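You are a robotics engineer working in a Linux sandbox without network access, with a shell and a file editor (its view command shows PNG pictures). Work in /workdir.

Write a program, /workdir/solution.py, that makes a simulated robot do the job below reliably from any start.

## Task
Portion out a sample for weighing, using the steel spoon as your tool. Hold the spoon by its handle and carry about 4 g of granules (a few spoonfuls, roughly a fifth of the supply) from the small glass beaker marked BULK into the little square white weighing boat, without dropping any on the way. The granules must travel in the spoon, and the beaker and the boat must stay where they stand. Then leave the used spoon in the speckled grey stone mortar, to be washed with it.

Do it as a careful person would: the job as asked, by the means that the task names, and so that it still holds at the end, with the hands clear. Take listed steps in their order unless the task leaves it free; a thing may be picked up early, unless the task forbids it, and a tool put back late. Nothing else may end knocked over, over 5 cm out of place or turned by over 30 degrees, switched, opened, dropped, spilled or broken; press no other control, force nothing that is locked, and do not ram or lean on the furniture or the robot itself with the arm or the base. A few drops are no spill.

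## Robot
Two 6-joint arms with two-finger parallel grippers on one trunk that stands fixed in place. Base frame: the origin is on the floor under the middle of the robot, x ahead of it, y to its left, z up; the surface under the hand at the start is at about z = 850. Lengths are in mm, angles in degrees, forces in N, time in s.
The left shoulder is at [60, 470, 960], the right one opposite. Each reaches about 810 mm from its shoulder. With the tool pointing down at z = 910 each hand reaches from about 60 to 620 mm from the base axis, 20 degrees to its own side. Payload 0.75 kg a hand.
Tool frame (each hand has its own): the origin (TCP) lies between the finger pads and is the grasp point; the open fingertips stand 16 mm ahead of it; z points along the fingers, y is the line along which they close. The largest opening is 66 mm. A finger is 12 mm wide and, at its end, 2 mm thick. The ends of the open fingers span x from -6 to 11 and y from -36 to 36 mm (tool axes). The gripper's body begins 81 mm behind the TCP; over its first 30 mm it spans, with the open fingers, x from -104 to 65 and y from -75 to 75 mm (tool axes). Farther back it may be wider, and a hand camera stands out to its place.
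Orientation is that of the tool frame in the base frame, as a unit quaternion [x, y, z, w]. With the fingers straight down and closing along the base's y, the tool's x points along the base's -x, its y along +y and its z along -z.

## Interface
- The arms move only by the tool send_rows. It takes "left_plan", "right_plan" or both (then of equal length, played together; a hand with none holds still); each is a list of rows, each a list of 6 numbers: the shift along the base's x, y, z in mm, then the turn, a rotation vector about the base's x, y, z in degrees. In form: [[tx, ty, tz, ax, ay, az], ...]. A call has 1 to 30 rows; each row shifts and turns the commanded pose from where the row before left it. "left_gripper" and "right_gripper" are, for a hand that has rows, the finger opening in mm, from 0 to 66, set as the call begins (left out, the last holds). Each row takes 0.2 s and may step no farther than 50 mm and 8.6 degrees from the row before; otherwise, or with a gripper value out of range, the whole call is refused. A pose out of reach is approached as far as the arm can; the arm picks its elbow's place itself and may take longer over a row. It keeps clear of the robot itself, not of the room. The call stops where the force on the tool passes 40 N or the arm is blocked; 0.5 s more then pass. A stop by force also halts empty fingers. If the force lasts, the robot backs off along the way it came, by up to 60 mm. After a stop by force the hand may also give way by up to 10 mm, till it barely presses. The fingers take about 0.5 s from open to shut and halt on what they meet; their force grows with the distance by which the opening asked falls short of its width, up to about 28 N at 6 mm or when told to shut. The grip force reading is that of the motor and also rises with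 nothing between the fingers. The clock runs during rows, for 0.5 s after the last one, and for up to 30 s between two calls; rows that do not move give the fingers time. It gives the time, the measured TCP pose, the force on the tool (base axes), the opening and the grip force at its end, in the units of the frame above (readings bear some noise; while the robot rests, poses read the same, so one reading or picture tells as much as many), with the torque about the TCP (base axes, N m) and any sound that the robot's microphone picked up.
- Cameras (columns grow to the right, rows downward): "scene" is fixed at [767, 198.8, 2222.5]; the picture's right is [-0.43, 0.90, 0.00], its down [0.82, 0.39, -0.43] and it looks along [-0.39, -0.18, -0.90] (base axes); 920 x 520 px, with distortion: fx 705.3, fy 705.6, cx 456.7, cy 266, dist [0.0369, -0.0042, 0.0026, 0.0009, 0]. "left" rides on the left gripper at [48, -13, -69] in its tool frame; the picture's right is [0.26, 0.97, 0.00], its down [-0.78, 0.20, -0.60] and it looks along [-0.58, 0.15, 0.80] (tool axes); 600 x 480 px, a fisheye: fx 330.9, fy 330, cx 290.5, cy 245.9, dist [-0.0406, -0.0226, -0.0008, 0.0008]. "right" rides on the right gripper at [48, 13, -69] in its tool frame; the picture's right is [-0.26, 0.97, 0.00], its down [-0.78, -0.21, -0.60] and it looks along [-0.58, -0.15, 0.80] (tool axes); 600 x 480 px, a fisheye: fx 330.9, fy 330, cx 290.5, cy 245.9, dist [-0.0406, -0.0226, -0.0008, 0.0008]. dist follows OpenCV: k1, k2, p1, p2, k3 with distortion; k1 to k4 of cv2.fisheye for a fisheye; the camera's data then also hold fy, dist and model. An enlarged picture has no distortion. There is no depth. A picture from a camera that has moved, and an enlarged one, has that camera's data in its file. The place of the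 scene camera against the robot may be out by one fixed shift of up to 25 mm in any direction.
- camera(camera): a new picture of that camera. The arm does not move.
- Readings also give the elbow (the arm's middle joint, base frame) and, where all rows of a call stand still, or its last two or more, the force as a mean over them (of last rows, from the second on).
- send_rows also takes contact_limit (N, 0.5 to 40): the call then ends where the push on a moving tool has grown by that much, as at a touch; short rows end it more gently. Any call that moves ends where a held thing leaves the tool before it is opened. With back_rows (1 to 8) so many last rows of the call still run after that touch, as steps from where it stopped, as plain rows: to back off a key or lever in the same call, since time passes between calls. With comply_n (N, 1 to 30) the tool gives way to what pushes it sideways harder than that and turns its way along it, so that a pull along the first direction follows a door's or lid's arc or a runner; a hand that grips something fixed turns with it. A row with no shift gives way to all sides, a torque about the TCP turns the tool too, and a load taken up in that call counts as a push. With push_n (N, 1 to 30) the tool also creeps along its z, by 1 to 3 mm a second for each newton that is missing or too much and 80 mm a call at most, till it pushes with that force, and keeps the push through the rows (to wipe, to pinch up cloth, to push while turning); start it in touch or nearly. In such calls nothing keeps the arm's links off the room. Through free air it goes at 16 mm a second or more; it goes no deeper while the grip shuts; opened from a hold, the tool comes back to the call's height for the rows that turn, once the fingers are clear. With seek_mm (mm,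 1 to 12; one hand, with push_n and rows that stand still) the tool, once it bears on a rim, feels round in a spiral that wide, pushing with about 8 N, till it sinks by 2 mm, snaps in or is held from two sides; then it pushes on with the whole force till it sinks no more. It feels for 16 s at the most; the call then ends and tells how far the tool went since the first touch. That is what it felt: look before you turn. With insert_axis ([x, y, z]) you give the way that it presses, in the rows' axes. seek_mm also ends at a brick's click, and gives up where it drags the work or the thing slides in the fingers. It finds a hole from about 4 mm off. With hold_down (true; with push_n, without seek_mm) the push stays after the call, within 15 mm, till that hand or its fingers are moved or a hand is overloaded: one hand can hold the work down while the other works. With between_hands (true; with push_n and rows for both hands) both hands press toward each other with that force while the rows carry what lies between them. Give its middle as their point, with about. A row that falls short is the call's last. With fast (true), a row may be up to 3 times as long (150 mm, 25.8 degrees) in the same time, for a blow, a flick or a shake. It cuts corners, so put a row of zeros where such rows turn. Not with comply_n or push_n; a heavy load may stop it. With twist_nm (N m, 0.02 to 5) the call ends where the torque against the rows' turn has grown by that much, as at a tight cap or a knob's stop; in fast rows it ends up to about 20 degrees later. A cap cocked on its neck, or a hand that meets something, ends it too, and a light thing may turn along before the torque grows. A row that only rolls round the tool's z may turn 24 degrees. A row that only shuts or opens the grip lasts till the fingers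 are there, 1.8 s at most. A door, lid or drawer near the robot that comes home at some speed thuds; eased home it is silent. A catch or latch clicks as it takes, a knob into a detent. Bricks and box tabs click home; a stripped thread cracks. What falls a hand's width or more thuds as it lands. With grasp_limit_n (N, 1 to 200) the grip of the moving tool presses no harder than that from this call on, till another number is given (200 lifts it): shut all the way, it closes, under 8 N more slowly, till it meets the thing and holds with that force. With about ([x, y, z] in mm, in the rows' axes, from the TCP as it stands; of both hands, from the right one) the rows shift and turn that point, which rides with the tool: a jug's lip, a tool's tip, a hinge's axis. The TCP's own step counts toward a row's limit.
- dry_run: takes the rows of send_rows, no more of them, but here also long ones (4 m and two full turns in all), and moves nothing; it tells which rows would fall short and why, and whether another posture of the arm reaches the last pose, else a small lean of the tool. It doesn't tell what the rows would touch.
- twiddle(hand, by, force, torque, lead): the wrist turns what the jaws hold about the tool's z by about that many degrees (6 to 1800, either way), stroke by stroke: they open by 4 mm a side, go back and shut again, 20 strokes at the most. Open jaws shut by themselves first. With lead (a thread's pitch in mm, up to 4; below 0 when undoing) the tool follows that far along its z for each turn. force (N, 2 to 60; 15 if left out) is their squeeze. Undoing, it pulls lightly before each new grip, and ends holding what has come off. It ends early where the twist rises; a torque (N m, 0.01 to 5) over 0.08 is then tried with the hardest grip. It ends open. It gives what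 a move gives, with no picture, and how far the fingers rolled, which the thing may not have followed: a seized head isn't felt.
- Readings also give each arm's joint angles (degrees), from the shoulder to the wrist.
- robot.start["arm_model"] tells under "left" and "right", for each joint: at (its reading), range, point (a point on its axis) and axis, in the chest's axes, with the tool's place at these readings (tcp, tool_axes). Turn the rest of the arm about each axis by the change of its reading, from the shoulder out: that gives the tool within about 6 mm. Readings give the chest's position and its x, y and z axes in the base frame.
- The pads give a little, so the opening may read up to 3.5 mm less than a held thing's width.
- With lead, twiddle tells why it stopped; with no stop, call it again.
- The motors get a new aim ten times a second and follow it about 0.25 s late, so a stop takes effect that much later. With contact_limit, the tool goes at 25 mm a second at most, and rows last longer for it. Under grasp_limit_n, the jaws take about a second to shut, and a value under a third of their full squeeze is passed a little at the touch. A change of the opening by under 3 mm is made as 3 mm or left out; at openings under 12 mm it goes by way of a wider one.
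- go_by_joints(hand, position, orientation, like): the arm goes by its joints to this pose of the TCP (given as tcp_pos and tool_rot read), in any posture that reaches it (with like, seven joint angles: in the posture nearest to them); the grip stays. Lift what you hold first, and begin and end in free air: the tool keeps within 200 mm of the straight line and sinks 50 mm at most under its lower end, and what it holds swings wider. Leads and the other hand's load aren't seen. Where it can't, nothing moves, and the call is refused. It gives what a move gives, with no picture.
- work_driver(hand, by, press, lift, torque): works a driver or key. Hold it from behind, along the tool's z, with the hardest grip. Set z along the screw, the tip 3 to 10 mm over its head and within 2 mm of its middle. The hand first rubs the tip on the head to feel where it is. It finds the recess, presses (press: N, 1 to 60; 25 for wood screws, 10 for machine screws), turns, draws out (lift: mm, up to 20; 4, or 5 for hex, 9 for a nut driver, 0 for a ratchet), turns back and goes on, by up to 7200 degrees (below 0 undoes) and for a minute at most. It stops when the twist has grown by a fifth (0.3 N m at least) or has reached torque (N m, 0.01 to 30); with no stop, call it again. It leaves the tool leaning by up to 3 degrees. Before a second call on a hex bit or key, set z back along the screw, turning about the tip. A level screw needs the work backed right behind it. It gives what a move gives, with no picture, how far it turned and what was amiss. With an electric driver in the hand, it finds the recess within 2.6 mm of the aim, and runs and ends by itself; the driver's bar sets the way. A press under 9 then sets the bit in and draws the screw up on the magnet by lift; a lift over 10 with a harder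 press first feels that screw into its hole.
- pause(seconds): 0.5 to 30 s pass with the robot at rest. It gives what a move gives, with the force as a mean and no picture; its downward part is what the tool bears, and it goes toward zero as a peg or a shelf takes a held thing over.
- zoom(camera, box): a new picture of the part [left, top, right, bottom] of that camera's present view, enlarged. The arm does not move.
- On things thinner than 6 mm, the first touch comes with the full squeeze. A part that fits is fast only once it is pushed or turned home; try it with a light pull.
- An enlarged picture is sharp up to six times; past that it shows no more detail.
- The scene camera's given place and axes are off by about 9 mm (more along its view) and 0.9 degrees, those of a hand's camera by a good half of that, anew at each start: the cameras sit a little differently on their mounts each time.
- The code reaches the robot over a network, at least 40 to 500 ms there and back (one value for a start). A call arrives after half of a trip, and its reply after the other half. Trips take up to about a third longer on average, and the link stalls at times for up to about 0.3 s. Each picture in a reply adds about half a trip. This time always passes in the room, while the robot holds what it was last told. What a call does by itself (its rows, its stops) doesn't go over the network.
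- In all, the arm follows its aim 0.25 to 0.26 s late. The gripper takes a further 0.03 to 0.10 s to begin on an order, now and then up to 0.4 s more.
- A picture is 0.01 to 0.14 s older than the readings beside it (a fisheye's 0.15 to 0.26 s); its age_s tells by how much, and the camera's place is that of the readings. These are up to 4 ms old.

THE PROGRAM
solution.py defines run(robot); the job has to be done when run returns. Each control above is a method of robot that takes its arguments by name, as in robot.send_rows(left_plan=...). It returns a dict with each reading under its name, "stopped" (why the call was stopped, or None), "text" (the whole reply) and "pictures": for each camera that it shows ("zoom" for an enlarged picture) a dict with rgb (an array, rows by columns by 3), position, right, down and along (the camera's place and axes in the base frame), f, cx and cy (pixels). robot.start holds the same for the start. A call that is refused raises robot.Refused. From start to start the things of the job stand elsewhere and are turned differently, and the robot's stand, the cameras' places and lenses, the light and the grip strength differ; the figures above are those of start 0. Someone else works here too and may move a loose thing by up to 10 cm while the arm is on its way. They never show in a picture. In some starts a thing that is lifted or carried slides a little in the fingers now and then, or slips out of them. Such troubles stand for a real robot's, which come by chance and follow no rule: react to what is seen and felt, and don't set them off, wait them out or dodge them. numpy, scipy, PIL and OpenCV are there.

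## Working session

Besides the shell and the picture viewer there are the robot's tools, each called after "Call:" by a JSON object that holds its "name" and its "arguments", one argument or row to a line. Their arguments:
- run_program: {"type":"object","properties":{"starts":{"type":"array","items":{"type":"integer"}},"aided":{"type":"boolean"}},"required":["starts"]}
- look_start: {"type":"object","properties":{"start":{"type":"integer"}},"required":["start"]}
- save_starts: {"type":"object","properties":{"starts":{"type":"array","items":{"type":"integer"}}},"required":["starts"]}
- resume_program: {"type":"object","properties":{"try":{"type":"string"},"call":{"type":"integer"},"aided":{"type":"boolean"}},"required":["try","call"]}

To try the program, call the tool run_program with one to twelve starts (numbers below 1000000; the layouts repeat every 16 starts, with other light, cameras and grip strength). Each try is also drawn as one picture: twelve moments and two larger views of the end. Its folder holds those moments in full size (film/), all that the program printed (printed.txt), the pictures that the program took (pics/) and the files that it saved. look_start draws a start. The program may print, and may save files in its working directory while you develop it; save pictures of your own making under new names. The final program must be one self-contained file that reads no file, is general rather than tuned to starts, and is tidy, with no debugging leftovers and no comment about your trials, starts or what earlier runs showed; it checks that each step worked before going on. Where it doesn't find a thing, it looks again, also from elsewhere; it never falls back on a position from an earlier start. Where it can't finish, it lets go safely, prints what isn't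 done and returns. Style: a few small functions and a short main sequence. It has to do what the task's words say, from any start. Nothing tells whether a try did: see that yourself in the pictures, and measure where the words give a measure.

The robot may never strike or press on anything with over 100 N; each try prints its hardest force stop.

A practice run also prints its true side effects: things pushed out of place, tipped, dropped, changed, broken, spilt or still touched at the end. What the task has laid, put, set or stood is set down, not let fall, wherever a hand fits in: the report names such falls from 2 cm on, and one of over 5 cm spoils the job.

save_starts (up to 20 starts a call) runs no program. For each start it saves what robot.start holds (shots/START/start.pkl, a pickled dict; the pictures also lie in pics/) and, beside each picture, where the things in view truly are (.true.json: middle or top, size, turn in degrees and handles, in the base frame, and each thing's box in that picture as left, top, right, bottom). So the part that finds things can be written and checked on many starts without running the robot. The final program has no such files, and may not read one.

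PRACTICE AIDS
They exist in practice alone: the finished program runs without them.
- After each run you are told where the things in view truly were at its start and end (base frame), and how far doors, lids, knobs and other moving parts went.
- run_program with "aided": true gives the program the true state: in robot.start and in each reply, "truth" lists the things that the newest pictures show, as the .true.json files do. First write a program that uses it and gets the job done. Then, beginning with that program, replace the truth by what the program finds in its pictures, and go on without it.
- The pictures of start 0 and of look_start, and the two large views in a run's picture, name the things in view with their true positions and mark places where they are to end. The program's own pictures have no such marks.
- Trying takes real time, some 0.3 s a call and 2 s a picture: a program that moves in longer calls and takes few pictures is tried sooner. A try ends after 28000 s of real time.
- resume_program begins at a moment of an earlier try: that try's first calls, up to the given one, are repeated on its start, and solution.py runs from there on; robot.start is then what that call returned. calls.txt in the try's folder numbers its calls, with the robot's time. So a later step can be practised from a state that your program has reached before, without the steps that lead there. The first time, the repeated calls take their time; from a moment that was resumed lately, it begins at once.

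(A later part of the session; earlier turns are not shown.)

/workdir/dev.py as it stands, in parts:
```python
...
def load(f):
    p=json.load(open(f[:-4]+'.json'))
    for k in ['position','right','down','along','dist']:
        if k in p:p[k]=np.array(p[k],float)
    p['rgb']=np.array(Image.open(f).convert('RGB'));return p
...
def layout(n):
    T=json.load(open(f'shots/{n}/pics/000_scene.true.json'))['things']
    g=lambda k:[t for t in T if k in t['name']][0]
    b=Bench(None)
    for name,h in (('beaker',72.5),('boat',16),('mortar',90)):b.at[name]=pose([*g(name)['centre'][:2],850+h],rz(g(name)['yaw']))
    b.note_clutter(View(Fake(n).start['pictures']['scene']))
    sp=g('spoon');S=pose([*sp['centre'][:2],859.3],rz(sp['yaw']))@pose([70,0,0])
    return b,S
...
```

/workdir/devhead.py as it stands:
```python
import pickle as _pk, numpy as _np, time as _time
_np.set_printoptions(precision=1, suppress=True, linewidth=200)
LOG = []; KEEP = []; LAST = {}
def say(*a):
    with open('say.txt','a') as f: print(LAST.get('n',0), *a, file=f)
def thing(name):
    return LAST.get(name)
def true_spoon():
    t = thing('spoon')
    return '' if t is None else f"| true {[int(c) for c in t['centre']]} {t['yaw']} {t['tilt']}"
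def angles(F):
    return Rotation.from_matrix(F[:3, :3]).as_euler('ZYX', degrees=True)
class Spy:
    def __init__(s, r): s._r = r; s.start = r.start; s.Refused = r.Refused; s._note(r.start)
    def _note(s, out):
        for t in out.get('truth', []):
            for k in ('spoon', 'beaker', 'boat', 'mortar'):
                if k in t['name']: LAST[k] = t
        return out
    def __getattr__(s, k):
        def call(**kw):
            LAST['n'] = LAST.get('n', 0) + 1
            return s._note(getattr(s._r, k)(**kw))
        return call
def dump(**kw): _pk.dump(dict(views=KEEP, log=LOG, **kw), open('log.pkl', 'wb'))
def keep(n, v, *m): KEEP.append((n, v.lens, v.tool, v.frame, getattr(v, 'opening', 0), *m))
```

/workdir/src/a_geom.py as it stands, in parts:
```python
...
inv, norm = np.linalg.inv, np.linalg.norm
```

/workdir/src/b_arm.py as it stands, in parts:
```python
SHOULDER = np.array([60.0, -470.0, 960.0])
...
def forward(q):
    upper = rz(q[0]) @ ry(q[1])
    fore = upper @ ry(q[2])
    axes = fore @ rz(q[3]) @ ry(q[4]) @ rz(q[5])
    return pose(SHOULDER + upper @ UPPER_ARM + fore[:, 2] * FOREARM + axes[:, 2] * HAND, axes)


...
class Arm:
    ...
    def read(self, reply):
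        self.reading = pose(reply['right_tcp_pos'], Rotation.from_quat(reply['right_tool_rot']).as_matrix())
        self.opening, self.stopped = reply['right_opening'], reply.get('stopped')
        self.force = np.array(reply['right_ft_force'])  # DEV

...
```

```bash
cd /workdir && cat src/c_vision.py src/d_fit.py; cat dev.py
```

```text
class View:
    """A picture together with the pose of its camera."""

    def __init__(self, picture):
        self.lens, self.rgb, self.tool = picture, picture['rgb'], None
        self.grey = self.rgb.astype(np.float32).mean(2)
        self.given = pose(picture['position'], np.column_stack([picture[k] for k in ('right', 'down', 'along')]))
        self.frame = self.given.copy()

    def project(self, points):
        x, y, z = np.moveaxis((np.asarray(points, float) - self.frame[:3, 3]) @ self.frame[:3, :3], -1, 0)
        model, k = self.lens.get('model'), self.lens.get('dist')
        if model == 'fisheye':
            r = np.hypot(x, y) + 1e-9
            t = np.arctan2(r, z)
            scale = t * (1 + k[0] * t**2 + k[1] * t**4 + k[2] * t**6 + k[3] * t**8) / r
            a, b = x * scale, y * scale
        else:
            a, b = x / np.maximum(z, 1), y / np.maximum(z, 1)
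            if k is not None and len(k) == 5:
                r = a * a + b * b
                scale = 1 + k[0] * r + k[1] * r**2 + k[4] * r**3
                a, b = (a * scale + 2 * k[2] * a * b + k[3] * (r + 2 * a * a),
                        b * scale + 2 * k[3] * a * b + k[2] * (r + 2 * b * b))
        f = self.lens['f']
        return np.stack([f * a + self.lens['cx'], self.lens.get('fy', f) * b + self.lens['cy']], -1)

    def sees(self, points):
        """Which points lie in the picture and not behind a finger."""
        pixels = self.project(points)
        seen = ((pixels >= 4) & (pixels < np.array(self.grey.shape[::-1]) - 4)).all(-1)
        if self.tool is not None:
            eye, ends = (apply(inv(self.tool), p) for p in (self.frame[:3, 3], points))
            for x in (-6, 9):
                part = (x - eye[0]) / (ends[:, 0] - eye[0] + 1e-9)
                crossing = eye + part[:, None] * (ends - eye)
                seen &= ~((part > 0) & (part < 0.9) & (crossing[:, 2] < 18 - max(x, 0))
                          & (np.abs(crossing[:, 1]) > self.opening / 2 + 2))
        return seen

    def sample(self, pixels, image=None):
        u, v = np.moveaxis(pixels.astype(np.float32), -1, 0)
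        return cv2.remap(self.grey if image is None else image, u, v, cv2.INTER_LINEAR,
                         borderMode=cv2.BORDER_REPLICATE)

    def from_above(self, centre, half, step, image=None):
        """The picture laid on the level plane through centre, and the point under each of its pixels."""
        half = np.broadcast_to(half, 2)
        x, y = np.meshgrid(np.arange(-half[0], half[0], step), np.arange(-half[1], half[1], step))
        points = np.stack([x, y, 0 * x], -1) + centre
        image = self.grey if image is None else image
        blur = 0.4 * step * self.lens['f'] / norm(centre - self.frame[:3, 3])
        if blur > 0.6:
            image = cv2.GaussianBlur(image, (0, 0), blur)
        return self.sample(self.project(points), image), points


def stencil(half, step):
    ticks = np.arange(-round(half / step), round(half / step) + 1) * step
    return np.meshgrid(ticks, ticks)


def disc(size):
    return cv2.getStructuringElement(cv2.MORPH_ELLIPSE, (size, size))


def best_match(image, points, templates, method=cv2.TM_CCOEFF_NORMED):
    """The score, the place and the key of the template that fits best."""
    found = []
    for key, template in templates.items():
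        _, score, _, (u, v) = cv2.minMaxLoc(cv2.matchTemplate(image, template.astype(np.float32), method))
        found.append((score, points[v + len(template) // 2, u + len(template) // 2], key))
    return max(found, key=lambda match: match[0])


def contrast(image, size):
    """How much each pixel stands out from the bench round it."""
    ground = cv2.medianBlur(np.clip(image, 0, 255).astype(np.uint8), size).astype(np.float32)
    slope = np.hypot(cv2.Sobel(image, cv2.CV_32F, 1, 0), cv2.Sobel(image, cv2.CV_32F, 0, 1)) / 4
    return np.minimum((np.abs(image - ground) + slope) / (ground + 15), 0.6)


def spot_beaker(view, centre, half):
    image, points = view.from_above(np.r_[centre[:2], TABLE + BEAKER_HEIGHT], np.add(half, 36), 0.8)
    image = cv2.GaussianBlur(image, (0, 0), 0.8)
    ridges = cv2.morphologyEx(image, cv2.MORPH_TOPHAT, disc(9))
    radius, rings = np.hypot(*stencil(35, 0.8)), {}
    for size in (0.9, 0.95, 1, 1.05, 1.1):
        off = np.abs(radius - BEAKER_RIM * size)
        ring, flanks = np.exp(-0.5 * (off / 1.2)**2), np.exp(-0.5 * (off - 4)**2)
        rings[size] = ring / ring.sum() - flanks / flanks.sum()
    score, place, size = best_match(np.minimum(ridges / (image + 10), 0.35), points, rings, cv2.TM_CCORR)
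    return score / 0.04, pose(place), size


def spot_boat(view, centre, half):
    image, points = view.from_above(np.r_[centre[:2], TABLE + BOAT_HEIGHT], np.add(half, 46), 1.5)
    x, y = stencil(45, 1.5)
    squares = {}
    for yaw in range(0, 90, 6):
        (c, s), _ = rz(yaw)[:2, :2].T
        squares[yaw] = np.clip(BOAT_HALF - np.maximum(np.abs(x * c + y * s), np.abs(y * c - x * s)), -1, 1)
    score, place, yaw = best_match(image, points, squares)
    return score / 0.7, pose(place, rz(yaw)), 1


def spot_mortar(view, centre, half):
    image, points = view.from_above(np.r_[centre[:2], TABLE + MORTAR_HEIGHT], np.add(half, 80), 2)
    speckle = cv2.GaussianBlur(contrast(image, 9), (0, 0), 1.2)
    shape = np.clip(MORTAR_RADIUS - np.hypot(*stencil(78, 2)), -2, 2)
    score, place, _ = best_match(speckle, points, {0: shape - shape.mean()}, cv2.TM_CCORR)
    return score / np.abs(shape).sum() / 0.05, pose(place), 1


def spot_spoon(view, centre, half):
    image, points = view.from_above(np.r_[centre[:2], TABLE + 7], np.add(half, 82), 1.5)
    x, y = stencil(80, 1.5)
    shapes = {}
    for yaw in range(0, 360, 4):
        (c, s), _ = rz(yaw)[:2, :2].T
        along, across = x * c + y * s - 70, np.abs(y * c - x * s)
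        off = np.hypot(np.maximum(np.abs(along + 70) - 70, 0),
                       np.maximum(across - np.interp(along, SPOON_X, SPOON_HALF), 0))
        shape = np.zeros_like(x)
        for part in (along < -92, (along >= -92) & (along < -46), along >= -46):
            body, ground = part & (off < 0.7), part & (off > 3) & (off < 10)
            shape += body / body.sum() - 1.5 * ground / ground.sum()
        shapes[yaw] = shape / 3
    score, place, yaw = best_match(contrast(image, 25), points, shapes, cv2.TM_CCORR)
    return score / 0.15, pose(place + rz(yaw) @ [70, 0, SPOON_DEPTH - 7], rz(yaw)), 1


def enlarged(robot, camera, view, at, half):
    """An enlarged picture of what lies within half of a point."""
    size = np.array(view.grey.shape[::-1])
    reach = min(view.lens['f'] * half / norm(at - view.frame[:3, 3]), size.min() / 2)
    centre = np.clip(view.project(at), reach, size - reach)
    box = np.r_[centre - reach, centre + reach].round().astype(int).tolist()
    return View(robot.zoom(camera=camera, box=box)['pictures']['zoom'])


def loop_outline(x, y, z, spacing):
    """Points along a closed line that runs anticlockwise, and its direction at each."""
    corners = np.column_stack(np.broadcast_arrays(x, y, z))
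    corners = np.vstack([corners, corners[:1]])
    length = np.r_[0, np.cumsum(norm(np.diff(corners, axis=0), axis=1))]
    marks = np.arange(0, length[-1], spacing)
    here, back, ahead = (np.column_stack([np.interp((marks + d) % length[-1], length, c) for c in corners.T])
                         for d in (0, -1, 1))
    return here, (ahead - back) / 2


ROUND = np.radians(np.arange(0, 360, 2))
CORNERS = np.radians([a + b for a in (0, 90, 180, 270) for b in np.linspace(1, 89, 8)])
OUTLINES = {
    'beaker': loop_outline(BEAKER_RIM * np.cos(ROUND), BEAKER_RIM * np.sin(ROUND), 0, 2),
    'boat': loop_outline(*(7 * f(CORNERS) + (BOAT_HALF - 7) * np.sign(f(CORNERS)) for f in (np.cos, np.sin)), 0, 3),
    'mortar': loop_outline(MORTAR_RADIUS * np.cos(ROUND), MORTAR_RADIUS * np.sin(ROUND), 1, 3),
    'spoon': loop_outline(np.r_[SPOON_X, SPOON_X[-2:0:-1]], np.r_[-SPOON_HALF, SPOON_HALF[-2:0:-1]],
                          np.r_[SPOON_EDGE, SPOON_EDGE[-2:0:-1]], 1.5)}


def edge_strength(name, lines):
    """How well each place along lines that run outward across the thing's outline suits that outline."""
    if name == 'beaker':
        lines = gaussian_filter1d(lines, 5, axis=1)
        flanks = np.roll(lines, 24, 1), np.roll(lines, -24, 1)
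        return (lines - 0.5 * np.maximum(*flanks) - 0.25 * np.add(*flanks)) / 25
    if name == 'boat':
        return -gaussian_filter1d(lines, 4, axis=1, order=1) / 4
    slope = np.abs(gaussian_filter1d(lines, 2, axis=1, order=1))
    slope /= slope + 0.8
    beyond = np.mean([np.roll(slope, -k, 1) for k in range(8, 28, 2)], 0)
    return (slope - 1.5 * beyond) * 3


def find_edges(view, name, frame, reach):
    """For each point of the outline: the edge pixel near it, the way across (mm a pixel) and a weight."""
    points, directions = OUTLINES[name]
    placed = apply(frame, points)
    pixels, seen = view.project(placed), view.sees(placed)
    if name == 'mortar':
        seen &= ((placed - frame[:3, 3]) * (view.frame[:3, 3] - placed))[:, :2].sum(1) < 0
    along = view.project(apply(frame, points + 0.2 * directions)) - pixels
    across = np.c_[-along[:, 1], along[:, 0]] / (norm(along, axis=1)[:, None] + 1e-9)
    if (view.frame[:3, 3] - frame[:3, 3]) @ frame[:3, 2] < 0:
        across = -across
    scale = view.lens['f'] / norm(placed - view.frame[:3, 3], axis=1)[:, None]
    offsets = np.arange(-reach - 3, reach + 3.05, 0.1)
    lines = view.sample(pixels[:, None] + (across * scale)[:, None] * offsets[:, None])
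    strength, offsets = edge_strength(name, lines)[:, 30:-30], offsets[30:-30]
    best = np.argmax(strength * np.exp(-0.5 * (offsets / reach)**2), 1)
    weight = np.clip(strength[np.arange(len(best)), best], 0, 1)
    return pixels + across * scale * offsets[best, None], across / scale, weight, seen


def fit_outline(views, name, guess, spread, reaches=(5, 3, 1.5, 0.8), pivot=(0, 0, 0)):
    """The pose near guess (spread: mm and degrees about pivot, in its own axes) at which the outline meets the
    pictures' edges, and the share of the outline in view that does."""
    points, step, spread = OUTLINES[name][0], np.zeros(6), np.array(spread, float)

    def moved(step):
        return guess @ pose(pivot) @ nudge(step) @ inv(pose(pivot))

    def gaps(step):
        placed = apply(moved(step), points)
        return np.concatenate([((view.project(placed) - e[0]) * e[1]).sum(1) for view, e in zip(views, edges)])

    for reach in reaches:
        edges = [find_edges(view, name, moved(step), reach) for view in views]
        weight, seen = (np.concatenate([e[k] for e in edges]) for k in (2, 3))
        step = least_squares(lambda s: np.r_[np.arcsinh(gaps(s) * 5 / reach) * weight * seen / 2, s / spread],
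                             step, loss='soft_l1', x_scale=spread, max_nfev=12).x
    good = (np.abs(gaps(step)) < 0.2 + 0.3 * reaches[-1]) & (weight > 0.4) & seen
    return moved(step), good.sum() / max(seen.sum(), len(seen) / 2)


SPOTTERS = {'beaker': spot_beaker, 'boat': spot_boat, 'mortar': spot_mortar, 'spoon': spot_spoon}


def sight(view, name, near, half):
    """Where a thing lies from the camera, by its outline alone; None where it isn't seen."""
    score, frame, size = SPOTTERS[name](view, near, half)
    frame[:3, 3] = view.frame[:3, 3] + (frame[:3, 3] - view.frame[:3, 3]) / size
    frame, share = fit_outline([view], name, frame, [10, 10, 20, 4, 4, 10], (6, 4, 2, 1))
    return (inv(view.frame) @ frame)[:3, 3] if score > 1 and share > 0.75 else None


def adjust(given_mount, sightings, places):
    """The joints' zero errors, the camera's mount and the things' places that fit all sightings together."""
    names = list(places)
    spread = np.r_[0.4, 0.6, 4, 4, 4, 4, 4, 4, 0.4, 0.4, 0.4, 3, [60] * 2 * len(names), [0.004] * len(names)]

    def unpack(x):
        shifts = x[12:12 + 2 * len(names)].reshape(-1, 2)
        return (np.r_[0, x[:5]], given_mount @ nudge(x[5:11]),
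                {name: places[name] + np.r_[shift, x[11]] for name, shift in zip(names, shifts)})

    def errors(x):
        zero, mount, found = unpack(x)
        out = []
        for angles, name, seen in sightings:
            off = apply(inv(forward(angles + zero) @ mount), found[name]) - seen * (1 + x[names.index(name) - len(names)])
            out.append(off - 0.75 * seen * (off @ seen) / (seen @ seen))
        return np.array(out)

    x = np.zeros(len(spread))
    for loss in ('linear', 'cauchy'):
        x = least_squares(lambda x: np.r_[errors(x).ravel() / 0.8, x / spread / 2.5], x, loss=loss, x_scale=spread).x
    return (*unpack(x), norm(errors(x), axis=1))
import pickle,json,glob,time,sys,os
exec(open("/workdir/devhead.py").read());LOG=None;say=print
for f in sorted(glob.glob('/workdir/src/*.py')):exec(open(f).read())
np.set_printoptions(precision=2,suppress=True,linewidth=170)
from PIL import Image
def load(f):
    p=json.load(open(f[:-4]+'.json'))
    for k in ['position','right','down','along','dist']:
        if k in p:p[k]=np.array(p[k],float)
    p['rgb']=np.array(Image.open(f).convert('RGB'));return p
class Fake:
    def __init__(s,n):s.start=pickle.load(open(f'/workdir/shots/{n}/start.pkl','rb'))
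def save(f,im):Image.fromarray(im).save(f)
def vcat(ims):
    w=max(i.shape[1] for i in ims);return np.vstack([np.pad(i,((0,0),(0,w-i.shape[1]),(0,0))) for i in ims])
def hcat(ims):
    h=max(i.shape[0] for i in ims);return np.hstack([np.pad(i,((0,h-i.shape[0]),(0,0),(0,0))) for i in ims])
def grid(ims,c):return vcat([hcat(ims[i:i+c]) for i in range(0,len(ims),c)])
def draw(view,name,frame,k=3,pad=15,reach=None,txt=''):
    uv=view.project(apply(frame,OUTLINES[name][0]));ok=view.sees(apply(frame,OUTLINES[name][0]))
    if not ok.any():return view.rgb
    lo=np.maximum(uv[ok].min(0)-pad,0).astype(int);hi=(uv[ok].max(0)+pad).astype(int)
    im=cv2.resize(view.rgb[lo[1]:hi[1],lo[0]:hi[0]],None,fx=k,fy=k,interpolation=cv2.INTER_CUBIC)
    for p in uv[ok]:cv2.circle(im,tuple((((p-lo+.5)*k-.5)*16).astype(int)),16,(255,0,0),-1,16,4)
    if reach:
        e=find_edges(view,name,frame,reach)
        for p,w in zip(e[0],e[2]):
            if w>.4:cv2.circle(im,tuple((((p-lo+.5)*k-.5)*16).astype(int)),16,(0,255,0),-1,16,4)
    cv2.putText(im,txt,(2,14),0,.5,(255,255,0));return im
def views_of(run):
    d=pickle.load(open(f'/workdir/runs/{run}/log.pkl','rb'));out=[]
    for n,lens,tool,frame,op,*more in d["views"]:
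        v=View(lens);v.tool,v.frame,v.opening,v.more=tool,frame,op,more;out.append((n,v))
    return d,out
def small(im,w):return cv2.resize(im,(w,int(im.shape[0]*w/im.shape[1])),interpolation=cv2.INTER_AREA)
def layout(n):
    T=json.load(open(f'shots/{n}/pics/000_scene.true.json'))['things']
    g=lambda k:[t for t in T if k in t['name']][0]
    b=Bench(None)
    for name,h in (('beaker',72.5),('boat',16),('mortar',90)):b.at[name]=pose([*g(name)['centre'][:2],850+h],rz(g(name)['yaw']))
    b.note_clutter(View(Fake(n).start['pictures']['scene']))
    sp=g('spoon');S=pose([*sp['centre'][:2],859.3],rz(sp['yaw']))@pose([70,0,0])
    return b,S
def count_on_table(v,centre,half,step=.25,exclude=()):
    im,P=v.from_above(np.array(centre,float),half,step)
    bg=cv2.medianBlur(im.astype(np.uint8),101).astype(np.float32);bg=np.minimum(bg,np.median(im)*1.5)
    top=np.percentile(im[im>np.median(im)+80],70)
    m=(im>bg+.42*(top-bg))
    for c,r in exclude:m&=norm(P[...,:2]-c[:2],axis=2)>r
    n,lab,st,_=cv2.connectedComponentsWithStats(m.astype(np.uint8));A=st[1:,4]*step**2;A=A[A>4]
    one=np.median(A[A<1.45*np.percentile(A,25)])
    return np.maximum(np.round(A/one),1).sum(),A.sum()/one,one,(m*255).astype(np.uint8)
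def strays(v,at,z):
    c=np.r_[(at['boat']+at['beaker'])[:2,3]/2,z+1];im,P=v.from_above(c,(170,330),.6)
    bg=cv2.medianBlur(im.astype(np.uint8),31).astype(np.float32)
    m=(im>bg*1.6+25)&(bg<np.median(im)*1.9)
    for k,r in (('boat',27),('beaker',30),('mortar',66)):
        for h in np.linspace(0,1,6):
            top=at[k][:3,3];top=np.r_[top[:2],z+(top[2]-z)*h];e=v.frame[:3,3];g=e+(top-e)*(e[2]-z)/(e[2]-top[2])
            if k=='boat':m&=np.abs((P-g)@at[k][:3,:3])[...,:2].max(-1)>32
            else:m&=norm(P[...,:2]-g[:2],axis=2)>r+2
    n,lab,st,cen=cv2.connectedComponentsWithStats(m.astype(np.uint8))
    return [P[int(c[1]),int(c[0])] for s,c in zip(st[1:],cen[1:]) if 6<s[4]*.36<60 and max(s[2:4])<28 and P[int(c[1]),int(c[0])][0]>at['boat'][0,3]-170]
```

```bash
cd /workdir && ls runs/029_start111* && sed -n '135,150p;385,420p' runs/029_start111/calls.txt | cut -c1-420; cat > t.py <<'E'
exec(open('dev.py').read())
d=pickle.load(open('runs/029_start111/log.pkl','rb'))
L=d['log']
print(len(L))
for i,l in enumerate(L):
    if 55<i<110: print(i,l['goal'].round(0),(l['q']-l['goal']).round(1),(l['c']-l['goal']).round(1),l['h'],l['miss'].round(1))
E
python t.py
```

```text
calls.txt
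film
film.png
log.pkl
pics
printed.txt
say.txt
solution.py
135 294.0 s send_rows
136 296.4 s send_rows
137 296.8 s zoom
138 299.6 s send_rows
139 299.9 s zoom
140 306.9 s send_rows
141 312.3 s send_rows
142 312.6 s zoom
143 313.3 s zoom
144 315.7 s send_rows
145 317.1 s send_rows
146 317.4 s zoom
147 319.4 s send_rows
148 319.7 s zoom
149 322.9 s send_rows
150 323.2 s zoom
385 933.3 s zoom
386 936.3 s send_rows
387 936.6 s zoom
388 943.6 s send_rows
389 948.4 s send_rows
390 948.7 s zoom
391 949.4 s zoom
392 951.2 s send_rows
393 953.2 s send_rows
394 953.5 s zoom
395 954.2 s zoom
396 959.0 s send_rows
397 959.3 s zoom
398 967.9 s send_rows
399 972.3 s send_rows
400 974.9 s send_rows
401 977.0 s send_rows
402 977.2 s zoom
403 978.1 s zoom
404 983.2 s send_rows
405 984.7 s send_rows
406 985.0 s zoom
407 989.2 s send_rows
408 990.4 s send_rows
409 991.4 s send_rows
410 992.4 s send_rows
411 993.4 s send_rows
412 994.6 s send_rows
413 995.7 s send_rows
414 996.7 s send_rows
415 997.7 s send_rows
416 999.3 s send_rows
417 1000.7 s send_rows
418 1002.5 s send_rows
419 1006.5 s send_rows
420 1006.8 s zoom
261
56 [ 54.  29.  74. -20.  93. 126.] [-0.1 -0.1  0.1 -0.1 -0.  -0.1] [-0.1 -3.   0.8  0.2 -0.5  0. ] [-1. -1.  1.  1. -1. -1.] [ 0.7 -1.1  0.1]
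57 [ 50.  24.  78. -13.  88. 122.] [ 0.   0.2 -0.2  0.1  0.1 -0.1] [-0.1 -2.9  0.8  0.3 -0.5  0.1] [-1. -1.  1.  1. -1. -1.] [-0.2  0.9 -0.8]
58 [ 40.  17.  89.   3.  76. 109.] [ 0.  -0.3  0.4  0.  -0.4 -0. ] [-0.1 -2.9  0.9  0.3 -0.6  0.1] [-1. -1.  1.  1. -1. -1.] [-0.7 -0.1 -0.1]
59 [ 24.  15. 100.  35.  69.  80.] [ 0.2 -0.1  0.4 -0.2 -0.3  0.4] [-0.1 -0.5  0.7  0.4  0.2  0.1] [-1.  1.  1.  1.  1. -1.] [-1.2  0.  -1.2]
60 [ 15.  22. 105.  60.  76.  56.] [-0.1  0.   0.2  0.1  0.1 -0.2] [-0.2 -0.4  0.6  0.6  0.4 -0.1] [-1.  1.  1.  1.  1. -1.] [-0.7 -0.3 -0.5]
61 [22. 14. 99. 37. 72. 79.] [-0.  -0.2  0.2  0.1 -0.3 -0.1] [ 0.2 -2.6 -0.5  0.1  0.3  0.4] [ 1. -1. -1. -1.  1.  1.] [ 0.1 -0.   0. ]
62 [ 34.  44.  48.  33.  77. 109.] [ 0.   0.4 -0.7 -0.1  0.6  0.3] [ 0.2 -0.6 -0.7 -0.   0.4  0.4] [ 1.  1. -1. -1.  1.  1.] [-0.3  0.4 -0.2]
63 [ 34.  46.  54.  31.  70. 105.] [ 0.   0.6 -1.2 -0.4  0.6  0.5] [ 0.2 -0.8  0.4  0.  -0.4 -0. ] [ 1.  1.  1. -1. -1. -1.] [ 1.6  0.7 -0.5]
64 [ 37.  49.  46.  20.  77. 113.] [-0.1 -0.2 -0.1  0.3 -0.1  0.3] [ 0.2 -1.1 -0.3  0.2  0.1  0.2] [ 1.  1. -1. -1.  1.  1.] [0.9 0.6 3.1]
65 [ 57.  32.  82. -64.  32. 104.] [-0.   0.   0.2  0.7 -0.5 -1.1] [ 0.2 -3.1  0.9 -0.2 -0.7 -0.3] [ 1. -1.  1. -1. -1. -1.] [-1.3  0.6 -2.5]
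66 [  64.   32.   93. -102.   47.  149.] [-0.2 -0.3  0.1  0.1 -0.4 -0.5] [ 0.2 -0.9  0.9 -0.6  0.3  0.2] [ 1.  1.  1. -1.  1.  1.] [ 0.6 -0.6  1.3]
67 [ 34.  43.  50.  34.  75. 107.] [ 0.1  0.6 -1.1 -0.5  0.4  0.8] [-0.1 -3.3  0.8  0.4 -0.4  0.3] [-1. -1.  1.  1. -1. -1.] [ 1.7  0.7 -0.8]
68 [ 42.  38.  52.  22.  79. 115.] [ 0.  -0.   0.2 -0.1  0.3  0. ] [ 0.3 -3.5  1.3 -0.3  0.3  0.4] [ 1. -1.  1. -1.  1.  1.] [-1.2 -1.4 -1.7]
69 [ 35.  40.  57.  27.  57. 130.] [-0.1  0.3 -0.2 -0.  -0.1  0.5] [-0.2 -0.9  1.1  0.6 -0.7  0.4] [-1.  1.  1.  1. -1.  1.] [ 1.4 -0.2 -1.5]
70 [ 67.  53.  33. -36.  97. -86.] [-0.1  1.3 -2.8  0.3  0.6 -1.1] [ 0.3 -1.1 -0.1  0.2 -0.6  0.1] [ 1.  1. -1.  1. -1.  1.] [1.4 4.1 0.7]
71 [ 22.  13. 100.  38.  71.  78.] [ 0.2 -0.7  0.4 -0.1 -0.6  0.4] [-0.1 -1.3  1.4  0.5 -0.9 -0. ] [-1.  1.  1.  1. -1. -1.] [-0.7  0.5  2.3]
72 [ 56.  30.  68. -26. 103. 124.] [ 0.1 -0.2  0.3 -0.2 -0.   0.4] [ 0.3 -1.1  0.4 -0.5  0.2  0.5] [ 1.  1. -1. -1.  1.  1.] [-0.6 -1.   0.4]
73 [ 56.  30.  68. -26. 103. 124.] [-0.2  0.2 -0.5  0.2  0.5 -0.4] [-0.3 -1.   0.2  0.2  0.2 -0.2] [-1.  1. -1.  1.  1. -1.] [ 0.5 -0.7  0.7]
74 [ 56.  30.  68. -26. 103. 124.] [ 0.   0.   0.  -0.2 -0.1 -0.3] [ 0.3 -3.3  1.2 -0.4 -0.6  0.3] [ 1. -1.  1. -1. -1.  1.] [ 0.5 -0.2 -0. ]
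75 [ 58.  33.  69. -28. 101. 127.] [-0.  -0.1 -0.4  0.2  0.1 -0.3] [ 0.3 -1.1  1.2  0.1 -0.5  0.4] [ 1.  1.  1.  1. -1.  1.] [0.3 1.1 2. ]
76 [ 54.  28.  75. -20.  92. 125.] [-0.1  0.1 -0.  -0.2  0.1 -0.2] [-0.1 -3.3  1.3  0.1 -0.6  0.1] [-1. -1.  1.  1. -1. -1.] [ 1.1 -1.2 -0.5]
77 [ 51.  23.  80. -13.  86. 122.] [ 0.1 -0.   0.1 -0.2  0.1 -0. ] [-0.1 -3.2  1.3  0.2 -0.6  0.2] [-1. -1.  1.  1. -1. -1.] [-0.2 -0.6  0. ]
78 [ 40.  16.  90.   3.  74. 108.] [ 0.1 -0.1  0.2 -0.1 -0.2  0.5] [-0.1 -3.1  1.3  0.4 -0.7  0.2] [-1. -1.  1.  1. -1. -1.] [-0.1  0.2  0.3]
79 [ 24.  14. 101.  36.  67.  78.] [ 0.2 -0.2  0.2 -0.2 -0.3  0.5] [-0.1 -0.9  1.3  0.6 -0.1 -0. ] [-1.  1.  1.  1.  1. -1.] [-0.4  0.3  0.1]
80 [ 15.  21. 106.  62.  75.  54.] [ 0.1 -0.1  0.2  0.1 -0.1  0.3] [-0.2 -0.9  1.2  0.7  0.2 -0.2] [-1.  1.  1.  1.  1. -1.] [-1.1  0.8  0.2]
81 [ 23.  13. 100.  38.  70.  77.] [ 0.2 -0.1  0.3 -0.3 -0.6  0.6] [ 0.3 -2.9  0.4  0.  -0.5  0.3] [ 1. -1. -1. -1. -1.  1.] [-0.   0.2 -1.3]
82 [ 33.  44.  48.  34.  75. 107.] [-0.1  0.7 -1.3 -0.   1.1  0.1] [ 0.2 -1.   0.2  0.2  0.1  0. ] [ 1.  1. -1. -1.  1.  1.] [ 0.6 -0.3 -0.3]
83 [ 34.  46.  54.  31.  70. 105.] [ 0.   0.2 -0.9 -0.1  0.6  0. ] [ 0.2 -1.4  1.1  0.1 -0.4 -0.3] [ 1.  1.  1. -1. -1. -1.] [0.8 0.7 2.7]
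84 [ 37.  49.  45.  20.  77. 112.] [ 0.   0.1 -0.5 -0.1  0.2  0.1] [ 0.2 -1.5  0.8  0.1 -0.4 -0. ] [ 1.  1. -1. -1.  1.  1.] [0.9 0.6 1.4]
85 [ 56.  32.  81. -63.  30. 102.] [-0.1 -0.   0.7  0.5 -0.6 -0.5] [ 0.2 -3.5  1.6 -0.1 -0.7 -0.4] [ 1. -1.  1. -1. -1. -1.] [-2.1 -0.8 -5.3]
86 [  63.   32.   93. -103.   46.  149.] [-0.1 -0.6  0.3  0.2 -0.6 -0.9] [ 0.3 -1.5  1.3 -0.4 -0.3 -0. ] [ 1.  1.  1. -1.  1.  1.] [-0.3 -0.4  2.4]
87 [ 33.  44.  49.  34.  75. 106.] [-0.1  0.9 -1.6 -0.4  1.1  1. ] [-0.3 -3.6  1.1  0.6 -0.4 -0. ] [-1. -1.  1.  1. -1. -1.] [ 1.7 -0.3 -0.8]
88 [ 42.  38.  52.  22.  79. 115.] [ 0.  -0.2  0.3 -0.1  0.   0.2] [ 0.3 -4.   1.6 -0.1 -0.2  0.2] [ 1. -1.  1. -1.  1.  1.] [-0.9 -0.7 -0. ]
89 [ 35.  40.  57.  27.  57. 130.] [-0.1  0.1 -0.3 -0.   0.2  0.3] [-0.2 -1.3  1.5  0.7 -0.9  0.1] [-1.  1.  1.  1. -1.  1.] [ 0.7 -0.3  0.7]
90 [ 67.  54.  32. -36.  98. -86.] [-0.1  0.8 -1.4  0.5  0.6 -1.4] [ 0.3 -1.4  1.1  0.4 -1.  -0.1] [ 1.  1. -1.  1. -1.  1.] [-0.2  1.2 -1.7]
91 [ 67.  52.  31. -36.  99. -88.] [-0.  -0.2  1.1 -0.3 -0.3 -0.1] [-0.2 -1.8  1.6 -0.4 -0.3 -0.3] [-1.  1. -1. -1.  1. -1.] [ 0.6 -2.1 -3.2]
92 [ 67.  55.  31. -36.  98. -87.] [-0.1 -2.   2.2 -0.3 -0.7  0.1] [-0.2 -1.8  1.6 -0.4 -0.3 -0.3] [-1.  1. -1. -1.  1. -1.] [ 0.8 -3.3  9.3]
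93 [  56.   35.   60.  -21.   72. -120.] [-0.1 -1.6  1.4  0.7 -1.3  0. ] [-0.1 -3.8  1.6  0.3 -1.1 -0.3] [-1. -1.  1.  1. -1. -1.] [-1.9 -0.1  7.7]
94 [  61.   47.   36.  -12.   76. -148.] [-0.1 -0.7  0.3  1.1  0.6 -0.2] [ 0.4 -1.2  1.  -0.  -0.  -0.3] [ 1.  1. -1.  1.  1. -1.] [-3.3 -1.5  3.9]
95 [ 23.  12. 102.  39.  68.  75.] [ 0.  -0.  -1.4 -1.5  2.2  2.1] [-0.1 -0.6  1.2 -0.2 -0.6 -0.2] [-1.  1.  1.  1. -1. -1.] [-1.1 -2.4  5.1]
96 [ 56.  30.  67. -25. 103. 125.] [-0.   0.3 -1.2  0.4  2.  -0.5] [ 0.5 -0.7  1.  -0.4 -0.3  0.1] [ 1.  1. -1. -1.  1.  1.] [-2.7 -0.7  4. ]
97 [ 56.  30.  67. -25. 103. 125.] [ 0.1  0.3 -1.2  0.   1.5 -0.1] [ 0.5 -3.1  1.7 -0.6 -1.2  0.2] [ 1. -1.  1. -1. -1.  1.] [-1.2  0.4  3.8]
98 [ 56.  30.  67. -25. 103. 125.] [-0.2 -0.  -0.3  0.   0.6  0. ] [-0.1 -3.2  2.2 -0.6 -1.7  0.2] [-1. -1.  1. -1. -1.  1.] [ 0.3 -1.6  2.2]
99 [ 56.  30.  67. -25. 103. 125.] [-0.1 -0.1 -0.2  0.   0.5  0.1] [ 0.4 -3.2  2.4 -0.6 -2.   0.2] [ 1. -1.  1. -1. -1.  1.] [-0.1 -1.3  2.4]
100 [ 56.  30.  67. -25. 103. 125.] [-0.  -0.  -0.2  0.   0.4 -0.8] [ 0.5 -0.9  2.5 -0.6 -2.1 -0.4] [ 1.  1.  1. -1. -1. -1.] [-0.3 -0.4  1.7]
101 [ 58.  34.  68. -27. 102. 128.] [ 0.1 -0.2  0.2  0.4  0.1 -0.2] [ 0.5 -0.9  2.6 -0.  -2.2  0.3] [ 1.  1.  1.  1. -1.  1.] [-2.6  0.2  0.2]
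102 [ 54.  28.  74. -18.  92. 126.] [-0.1  0.2 -0.4  0.2  0.7 -0.1] [-0.  -3.1  2.5 -0.2 -2.3  0.1] [-1. -1.  1.  1. -1. -1.] [-0.4 -0.9  0.8]
103 [ 51.  24.  79. -12.  86. 123.] [-0.   0.  -0.   0.2  0.5  0.5] [ 0.  -3.1  2.7 -0.3 -2.5  0.1] [-1. -1.  1.  1. -1. -1.] [-1.6 -0.9 -0.1]
104 [ 40.  16.  89.   4.  75. 109.] [ 0.1 -0.1  0.2 -0.4  0.2  0.9] [ 0.  -2.9  2.7 -0.3 -2.7 -0.1] [-1. -1.  1.  1. -1. -1.] [-1.2 -1.7 -0.3]
105 [ 24.  15. 101.  36.  68.  79.] [ 0.2 -0.3  0.5 -1.   0.4  1.6] [ 0.  -0.7  2.6  0.1 -1.7 -0.5] [-1.  1.  1.  1.  1. -1.] [-4.3 -2.7 -1.6]
106 [ 16.  22. 106.  62.  76.  55.] [ 0.2 -0.7  0.7 -1.  -0.7  2.3] [-0.1 -0.5  2.4  0.6 -1.8 -0.8] [-1.  1.  1.  1.  1. -1.] [-3.2 -1.9 -1.8]
107 [ 23.  14. 100.  39.  72.  78.] [ 0.1 -0.1  0.4 -0.5 -0.3  1.1] [ 0.4 -2.7  1.5  0.1 -2.6 -0.5] [ 1. -1. -1. -1. -1.  1.] [-1.1 -1.1 -2. ]
108 [ 33.  45.  47.  35.  76. 108.] [-0.   1.5 -1.9  0.5  1.3  0.8] [ 0.3 -0.4  1.3  0.3 -1.7 -1. ] [ 1.  1. -1. -1.  1.  1.] [-0.   2.1 -3.6]
109 [ 34.  45.  55.  32.  68. 104.] [-0.   0.4 -1.4  0.   0.6  0.5] [ 0.3 -0.9  2.   0.1 -2.6 -1.3] [ 1.  1.  1. -1. -1. -1.] [2.6 1.7 3.8]
```

```bash
cd /workdir && grep -h "mortar way" runs/02[89]_*/say.txt | cut -c1-100 | paste - <(ls -d runs/02[89]_*) ; cat > t.py <<'E'
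exec(open('dev.py').read())
for n in range(16):
    b,S=layout(n)
    print(n,{k:int(norm(v[:2,3]-SHOULDER[:2])) for k,v in b.at.items()},{k:v[:2,3].round() for k,v in b.at.items()})
for r in sorted(glob.glob('runs/02[89]_*')):
    L=pickle.load(open(r+'/log.pkl','rb'))['log']
    e=np.array([l['goal'][2] for l in L]);print(r,len(L),np.sort(e)[:8].round())
E
python t.py
```

```text
206 mortar way 95 (90, 64, -120, 0) [85.1 22.2 14.7]	runs/028_start100
171 mortar way 296 (90, 64, -90, 0) [85.3 22.4 18.2]	runs/028_start101
149 mortar way 412 (110, 56, -60, 24) [80.6 22.6 19.8]	runs/028_start102
205 mortar way 815 (300, 56, 30, 24) [80.  22.  11.2]	runs/028_start103
177 mortar way 37 (40, 64, 120, 0) [85.1 22.2 10.8]	runs/028_start104
343 mortar way 199 (100, 64, -90, 0) [85.3 22.4 15.8]	runs/028_start105
244 mortar way 65 (30, 64, 120, 0) [85.1 22.2 10.2]	runs/028_start106
555 mortar way 198 (90, 64, -90, 0) [85.3 22.4 14.9]	runs/028_start107
140 mortar way 582 (100, 56, -60, 24) [80.6 22.6 22.6]	runs/029_start108
174 mortar way 104 (120, 64, -90, 12) [85.3 22.4 13.7]	runs/029_start109
213 mortar way 691 (300, 56, 30, 24) [80.  22.  10.4]	runs/029_start110
397 mortar way 257 (140, 56, -60, 24) [80.6 22.6  3.5]	runs/029_start111
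178 mortar way 286 (140, 56, -60, 24) [80.6 22.6  6.6]	runs/029_start112
177 mortar way 135 (110, 64, -90, 12) [85.3 22.4 10.7]	runs/029_start113
185 mortar way 123 (120, 64, -90, 12) [85.3 22.4 17.1]	runs/029_start114
194 mortar way 6 (40, 48, 120, 0) [92.8 40.7 11.3]	runs/029_start115
306 mortar way 208 (100, 64, -90, 0) [85.3 22.4 13.1]	runs/029_start121
144 mortar way 160 (90, 64, -90, 0) [85.3 22.4 14.4]	runs/029_start123
0 {'beaker': 448, 'boat': 536, 'mortar': 720} {'beaker': array([ 429., -215.]), 'boat': array([374., -35.]), 'mortar': array([368., 181.])}
1 {'beaker': 531, 'boat': 545, 'mortar': 744} {'beaker': array([406., -67.]), 'boat': array([291.,  24.]), 'mortar': array([310., 231.])}
2 {'beaker': 363, 'boat': 570, 'mortar': 745} {'beaker': array([ 244., -156.]), 'boat': array([387.,  -2.]), 'mortar': array([267., 246.])}
3 {'beaker': 448, 'boat': 604, 'mortar': 807} {'beaker': array([294., -87.]), 'boat': array([404.,  27.]), 'mortar': array([413., 256.])}
4 {'beaker': 486, 'boat': 652, 'mortar': 776} {'beaker': array([ 398., -120.]), 'boat': array([431.,  67.]), 'mortar': array([353., 249.])}
5 {'beaker': 455, 'boat': 418, 'mortar': 727} {'beaker': array([ 455., -244.]), 'boat': array([ 342., -161.]), 'mortar': array([428., 158.])}
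6 {'beaker': 495, 'boat': 499, 'mortar': 674} {'beaker': array([ 430., -141.]), 'boat': array([341., -57.]), 'mortar': array([375., 126.])}
7 {'beaker': 470, 'boat': 461, 'mortar': 627} {'beaker': array([ 393., -137.]), 'boat': array([242., -46.]), 'mortar': array([261., 124.])}
8 {'beaker': 551, 'boat': 583, 'mortar': 781} {'beaker': array([447., -77.]), 'boat': array([321.,  52.]), 'mortar': array([323., 266.])}
9 {'beaker': 553, 'boat': 483, 'mortar': 734} {'beaker': array([440., -68.]), 'boat': array([284., -41.]), 'mortar': array([325., 215.])}
10 {'beaker': 457, 'boat': 553, 'mortar': 792} {'beaker': array([320., -94.]), 'boat': array([420., -50.]), 'mortar': array([440., 225.])}
11 {'beaker': 368, 'boat': 460, 'mortar': 735} {'beaker': array([ 358., -254.]), 'boat': array([333., -99.]), 'mortar': array([464., 145.])}
12 {'beaker': 348, 'boat': 537, 'mortar': 662} {'beaker': array([ 331., -251.]), 'boat': array([379., -38.]), 'mortar': array([410.,  92.])}
13 {'beaker': 401, 'boat': 547, 'mortar': 747} {'beaker': array([ 385., -235.]), 'boat': array([348.,  -4.]), 'mortar': array([320., 231.])}
14 {'beaker': 429, 'boat': 532, 'mortar': 636} {'beaker': array([251., -85.]), 'boat': array([361., -31.]), 'mortar': array([275., 129.])}
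15 {'beaker': 458, 'boat': 658, 'mortar': 717} {'beaker': array([ 365., -127.]), 'boat': array([481.,  36.]), 'mortar': array([374., 175.])}
runs/028_start100 142 [38. 44. 44. 45. 45. 45. 45. 45.]
runs/028_start101 113 [35. 35. 36. 46. 47. 47. 50. 51.]
runs/028_start102 95 [32. 35. 35. 43. 50. 50. 51. 51.]
runs/028_start103 135 [39. 40. 45. 46. 47. 47. 50. 56.]
runs/028_start104 119 [11. 11. 11. 40. 42. 43. 43. 43.]
runs/028_start105 238 [33. 42. 44. 45. 46. 46. 46. 46.]
runs/028_start106 163 [34. 40. 41. 42. 42. 42. 42. 42.]
runs/028_start107 274 [38. 46. 47. 47. 47. 47. 47. 48.]
runs/029_start108 91 [40. 45. 49. 52. 52. 54. 55. 55.]
runs/029_start109 123 [30. 41. 44. 45. 46. 46. 46. 46.]
runs/029_start110 154 [11. 32. 39. 41. 43. 44. 44. 45.]
runs/029_start111 261 [11. 31. 31. 32. 32. 32. 32. 32.]
runs/029_start112 120 [11. 15. 32. 38. 40. 41. 41. 41.]
runs/029_start113 128 [31. 42. 43. 43. 43. 43. 43. 43.]
runs/029_start114 117 [28. 38. 43. 44. 46. 49. 50. 50.]
runs/029_start115 123 [11. 20. 24. 50. 50. 51. 51. 52.]
runs/029_start121 214 [37. 39. 39. 39. 39. 39. 45. 45.]
runs/029_start123 94 [36. 46. 46. 47. 47. 47. 51. 54.]
```

```bash
cd /workdir && cat > t.py <<'E'
exec(open('dev.py').read())
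for r in sorted(glob.glob('runs/02[89]_*')):
    d=pickle.load(open(r+'/log.pkl','rb'));L=d['log']
    for i,l in enumerate(L):
        if l['goal'][2]<36: print(r[5:],i,'/',len(L),l['goal'].round(0),(l['q']-l['goal']).round(1),l['miss'].round(1),forward(l['goal'])[:3,3].round())
E
python t.py
```

```text
028_start101 43 / 113 [ 54.  48.  35. -16. 116. -41.] [-0.2  0.4 -1.   0.2  0.5 -0.4] [ 1.1 -0.   0.6] [ 390. -100.  975.]
028_start101 62 / 113 [ 54.  48.  35. -16. 116. -41.] [-0.2  0.1 -0.2  0.3  0.  -0.3] [ 0.7  0.1 -0.4] [ 390. -100.  975.]
028_start102 5 / 95 [ 43.  41.  32.  14. 115.  63.] [-0.1 -0.5  1.   0.1 -0.6 -0.5] [-0.3 -0.4 -0.2] [ 399.  -99. 1043.]
028_start102 7 / 95 [ 71.  47.  35. -33. 111. 108.] [ 0.   0.2 -0.6  0.1  0.4  0.4] [-0.6  0.3  0.6] [319. -22. 995.]
028_start102 86 / 95 [ 60.  37.  35.  12.  86. 152.] [ 0.2  0.1 -0.3  0.1  0.1  0.2] [-1.8  1.1  0.9] [ 316.   60. 1074.]
028_start104 2 / 119 [ 60.  51.  11. -17. 116. -98.] [-0.1 -0.7  1.5  0.  -0.6  0.3] [ 1.1 -1.1 -0.4] [ 374.  -30. 1046.]
028_start104 6 / 119 [ 34.  57.  11.  44. 114.  96.] [-0.2 -2.3  4.6 -0.5 -1.5 -1.9] [-0.1 -1.6  0.6] [ 437.  -69. 1035.]
028_start104 7 / 119 [ 48.  51.  11.  15. 113. 115.] [ 0.1 -2.2  5.   0.1 -2.3 -0.6] [-2.6  1.  -2.9] [ 390.  -27. 1053.]
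028_start105 226 / 238 [ 61.  41.  33.  24.  80. 137.] [-0.  -0.4  0.9 -0.1 -0.4  0. ] [ 0.3 -0.8 -1.8] [ 290.  105. 1065.]
028_start106 65 / 163 [ 31.  49.  34.  23.  89. 108.] [-0.1  0.4 -0.6  0.3  0.2  0.3] [ 0.8  0.9 -0.4] [520. -97. 962.]
029_start109 6 / 123 [ 66.  34.  30. -11. 117.  91.] [-0.   0.3 -0.6 -0.1  0.3 -0. ] [0.4 0.1 0.4] [ 290.  -44. 1111.]
029_start110 3 / 154 [ 79.  47.  32. -38. 120. -70.] [ 0.1 -0.6  1.2  0.2 -0.6  0.5] [-0.8 -0.3 -0.3] [ 258.  -17. 1026.]
029_start110 4 / 154 [ 59.  52.  11.  -0. 132.  -1.] [-0.  -9.2 17.1 -0.1 -8.5 -0.4] [-3.1 -6.9  3.2] [ 310.  -51. 1042.]
029_start111 70 / 261 [ 67.  53.  33. -36.  97. -86.] [-0.1  1.3 -2.8  0.3  0.6 -1.1] [1.4 4.1 0.7] [384.   2. 950.]
029_start111 90 / 261 [ 67.  54.  32. -36.  98. -86.] [-0.1  0.8 -1.4  0.5  0.6 -1.4] [-0.2  1.2 -1.7] [384.   3. 950.]
029_start111 91 / 261 [ 67.  52.  31. -36.  99. -88.] [-0.  -0.2  1.1 -0.3 -0.3 -0.1] [ 0.6 -2.1 -3.2] [382.  -0. 969.]
029_start111 92 / 261 [ 67.  55.  31. -36.  98. -87.] [-0.1 -2.   2.2 -0.3 -0.7  0.1] [ 0.8 -3.3  9.3] [386.   4. 950.]
029_start111 116 / 261 [ 67.  54.  32. -36.  98. -86.] [ 0.1 -1.6  3.1 -0.2 -3.5 -0.8] [ 2.5  4.  -0.1] [384.   3. 950.]
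029_start111 138 / 261 [ 67.  53.  33. -36.  98. -86.] [-0.  -2.   3.8 -0.1 -3.6 -0.7] [2.4 2.4 0.7] [384.   3. 950.]
029_start111 158 / 261 [ 67.  54.  32. -36.  98. -86.] [ 0.1 -2.4  4.4 -0.2 -4.3 -0.2] [1.9 3.9 1.3] [384.   3. 950.]
029_start111 177 / 261 [ 67.  54.  32. -36.  98. -86.] [ 0.2 -2.3  4.9 -0.4 -4.4 -0.1] [ 1.2  3.5 -1.1] [384.   3. 950.]
029_start111 199 / 261 [ 67.  54.  32. -36.  98. -86.] [ 0.2 -2.1  3.9 -0.5 -3.9  0.2] [2.2 3.7 1.2] [384.   3. 950.]
029_start111 221 / 261 [ 67.  54.  32. -36.  98. -86.] [ 0.2 -2.2  4.3 -0.3 -4.  -0.5] [1.3 3.5 0.7] [384.   3. 950.]
029_start111 241 / 261 [ 67.  54.  32. -36.  98. -86.] [ 0.3 -2.3  4.3 -0.3 -3.8 -0.2] [0.2 3.4 1.7] [384.   3. 950.]
029_start111 242 / 261 [ 68.  50.  32. -34.  96. -95.] [-0.  -0.   0.5 -0.7 -1.7 -1.2] [ 4.   3.3 -0.6] [377.  12. 979.]
029_start111 244 / 261 [64. 45. 35. -8. 59. 58.] [ 0.   3.3 -6.7  0.1  4.4 -1. ] [ 1.6  2.5 -0.2] [ 382.  129. 1035.]
029_start111 245 / 261 [64. 57. 11. -7. 71. 56.] [ 0.1  1.4  0.9 -0.4 -4.3 -0.1] [  5.   10.9 -14.3] [ 387.  142. 1034.]
029_start112 1 / 120 [  35.   39.   32.   10.  113. -112.] [-0.   0.4 -0.5  0.1  0.3  0.2] [ 0.3 -0.  -0.8] [ 455. -156. 1057.]
029_start112 5 / 120 [ 42.  49.  11.  16. 127.  66.] [-0.  -2.6  5.2 -0.4 -2.7 -0.9] [-0.   0.1 -0.4] [ 401. -105. 1067.]
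029_start112 7 / 120 [ 73.  56.  15. -36. 121. 102.] [ 0.1 -1.3  1.8  0.6 -0.8  1.4] [-1.3  0.2  2.7] [ 310.  -10. 1011.]
029_start113 116 / 128 [ 68.  41.  31.  13.  75. 158.] [ 0.2 -0.1  0.1 -0.1  0.  -0. ] [-1.5  0.2 -0.1] [ 262.  132. 1075.]
029_start114 1 / 117 [  45.   38.   28.   10.  118. -116.] [ 0.   0.6 -1.2  0.2  0.6 -0. ] [0.2 0.9 0.4] [ 387. -104. 1081.]
029_start115 1 / 123 [  34.   60.   11.   37.  120. -100.] [-0.1 -2.6  5.  -1.2 -2.  -2. ] [ 0.7 -1.9  0.3] [435. -91. 994.]
029_start115 3 / 123 [ 64.  47.  20. -16. 117. -78.] [-0.1  1.9 -3.3 -0.3  1.8 -0.7] [ 0.7  0.3 -1.8] [ 333.  -24. 1042.]
029_start115 7 / 123 [ 80.  53.  24. -36. 112.  99.] [-0.  -1.5  2.8  0.3 -1.4  1.2] [ 0.2 -0.9  0.8] [258.  32. 996.]
```

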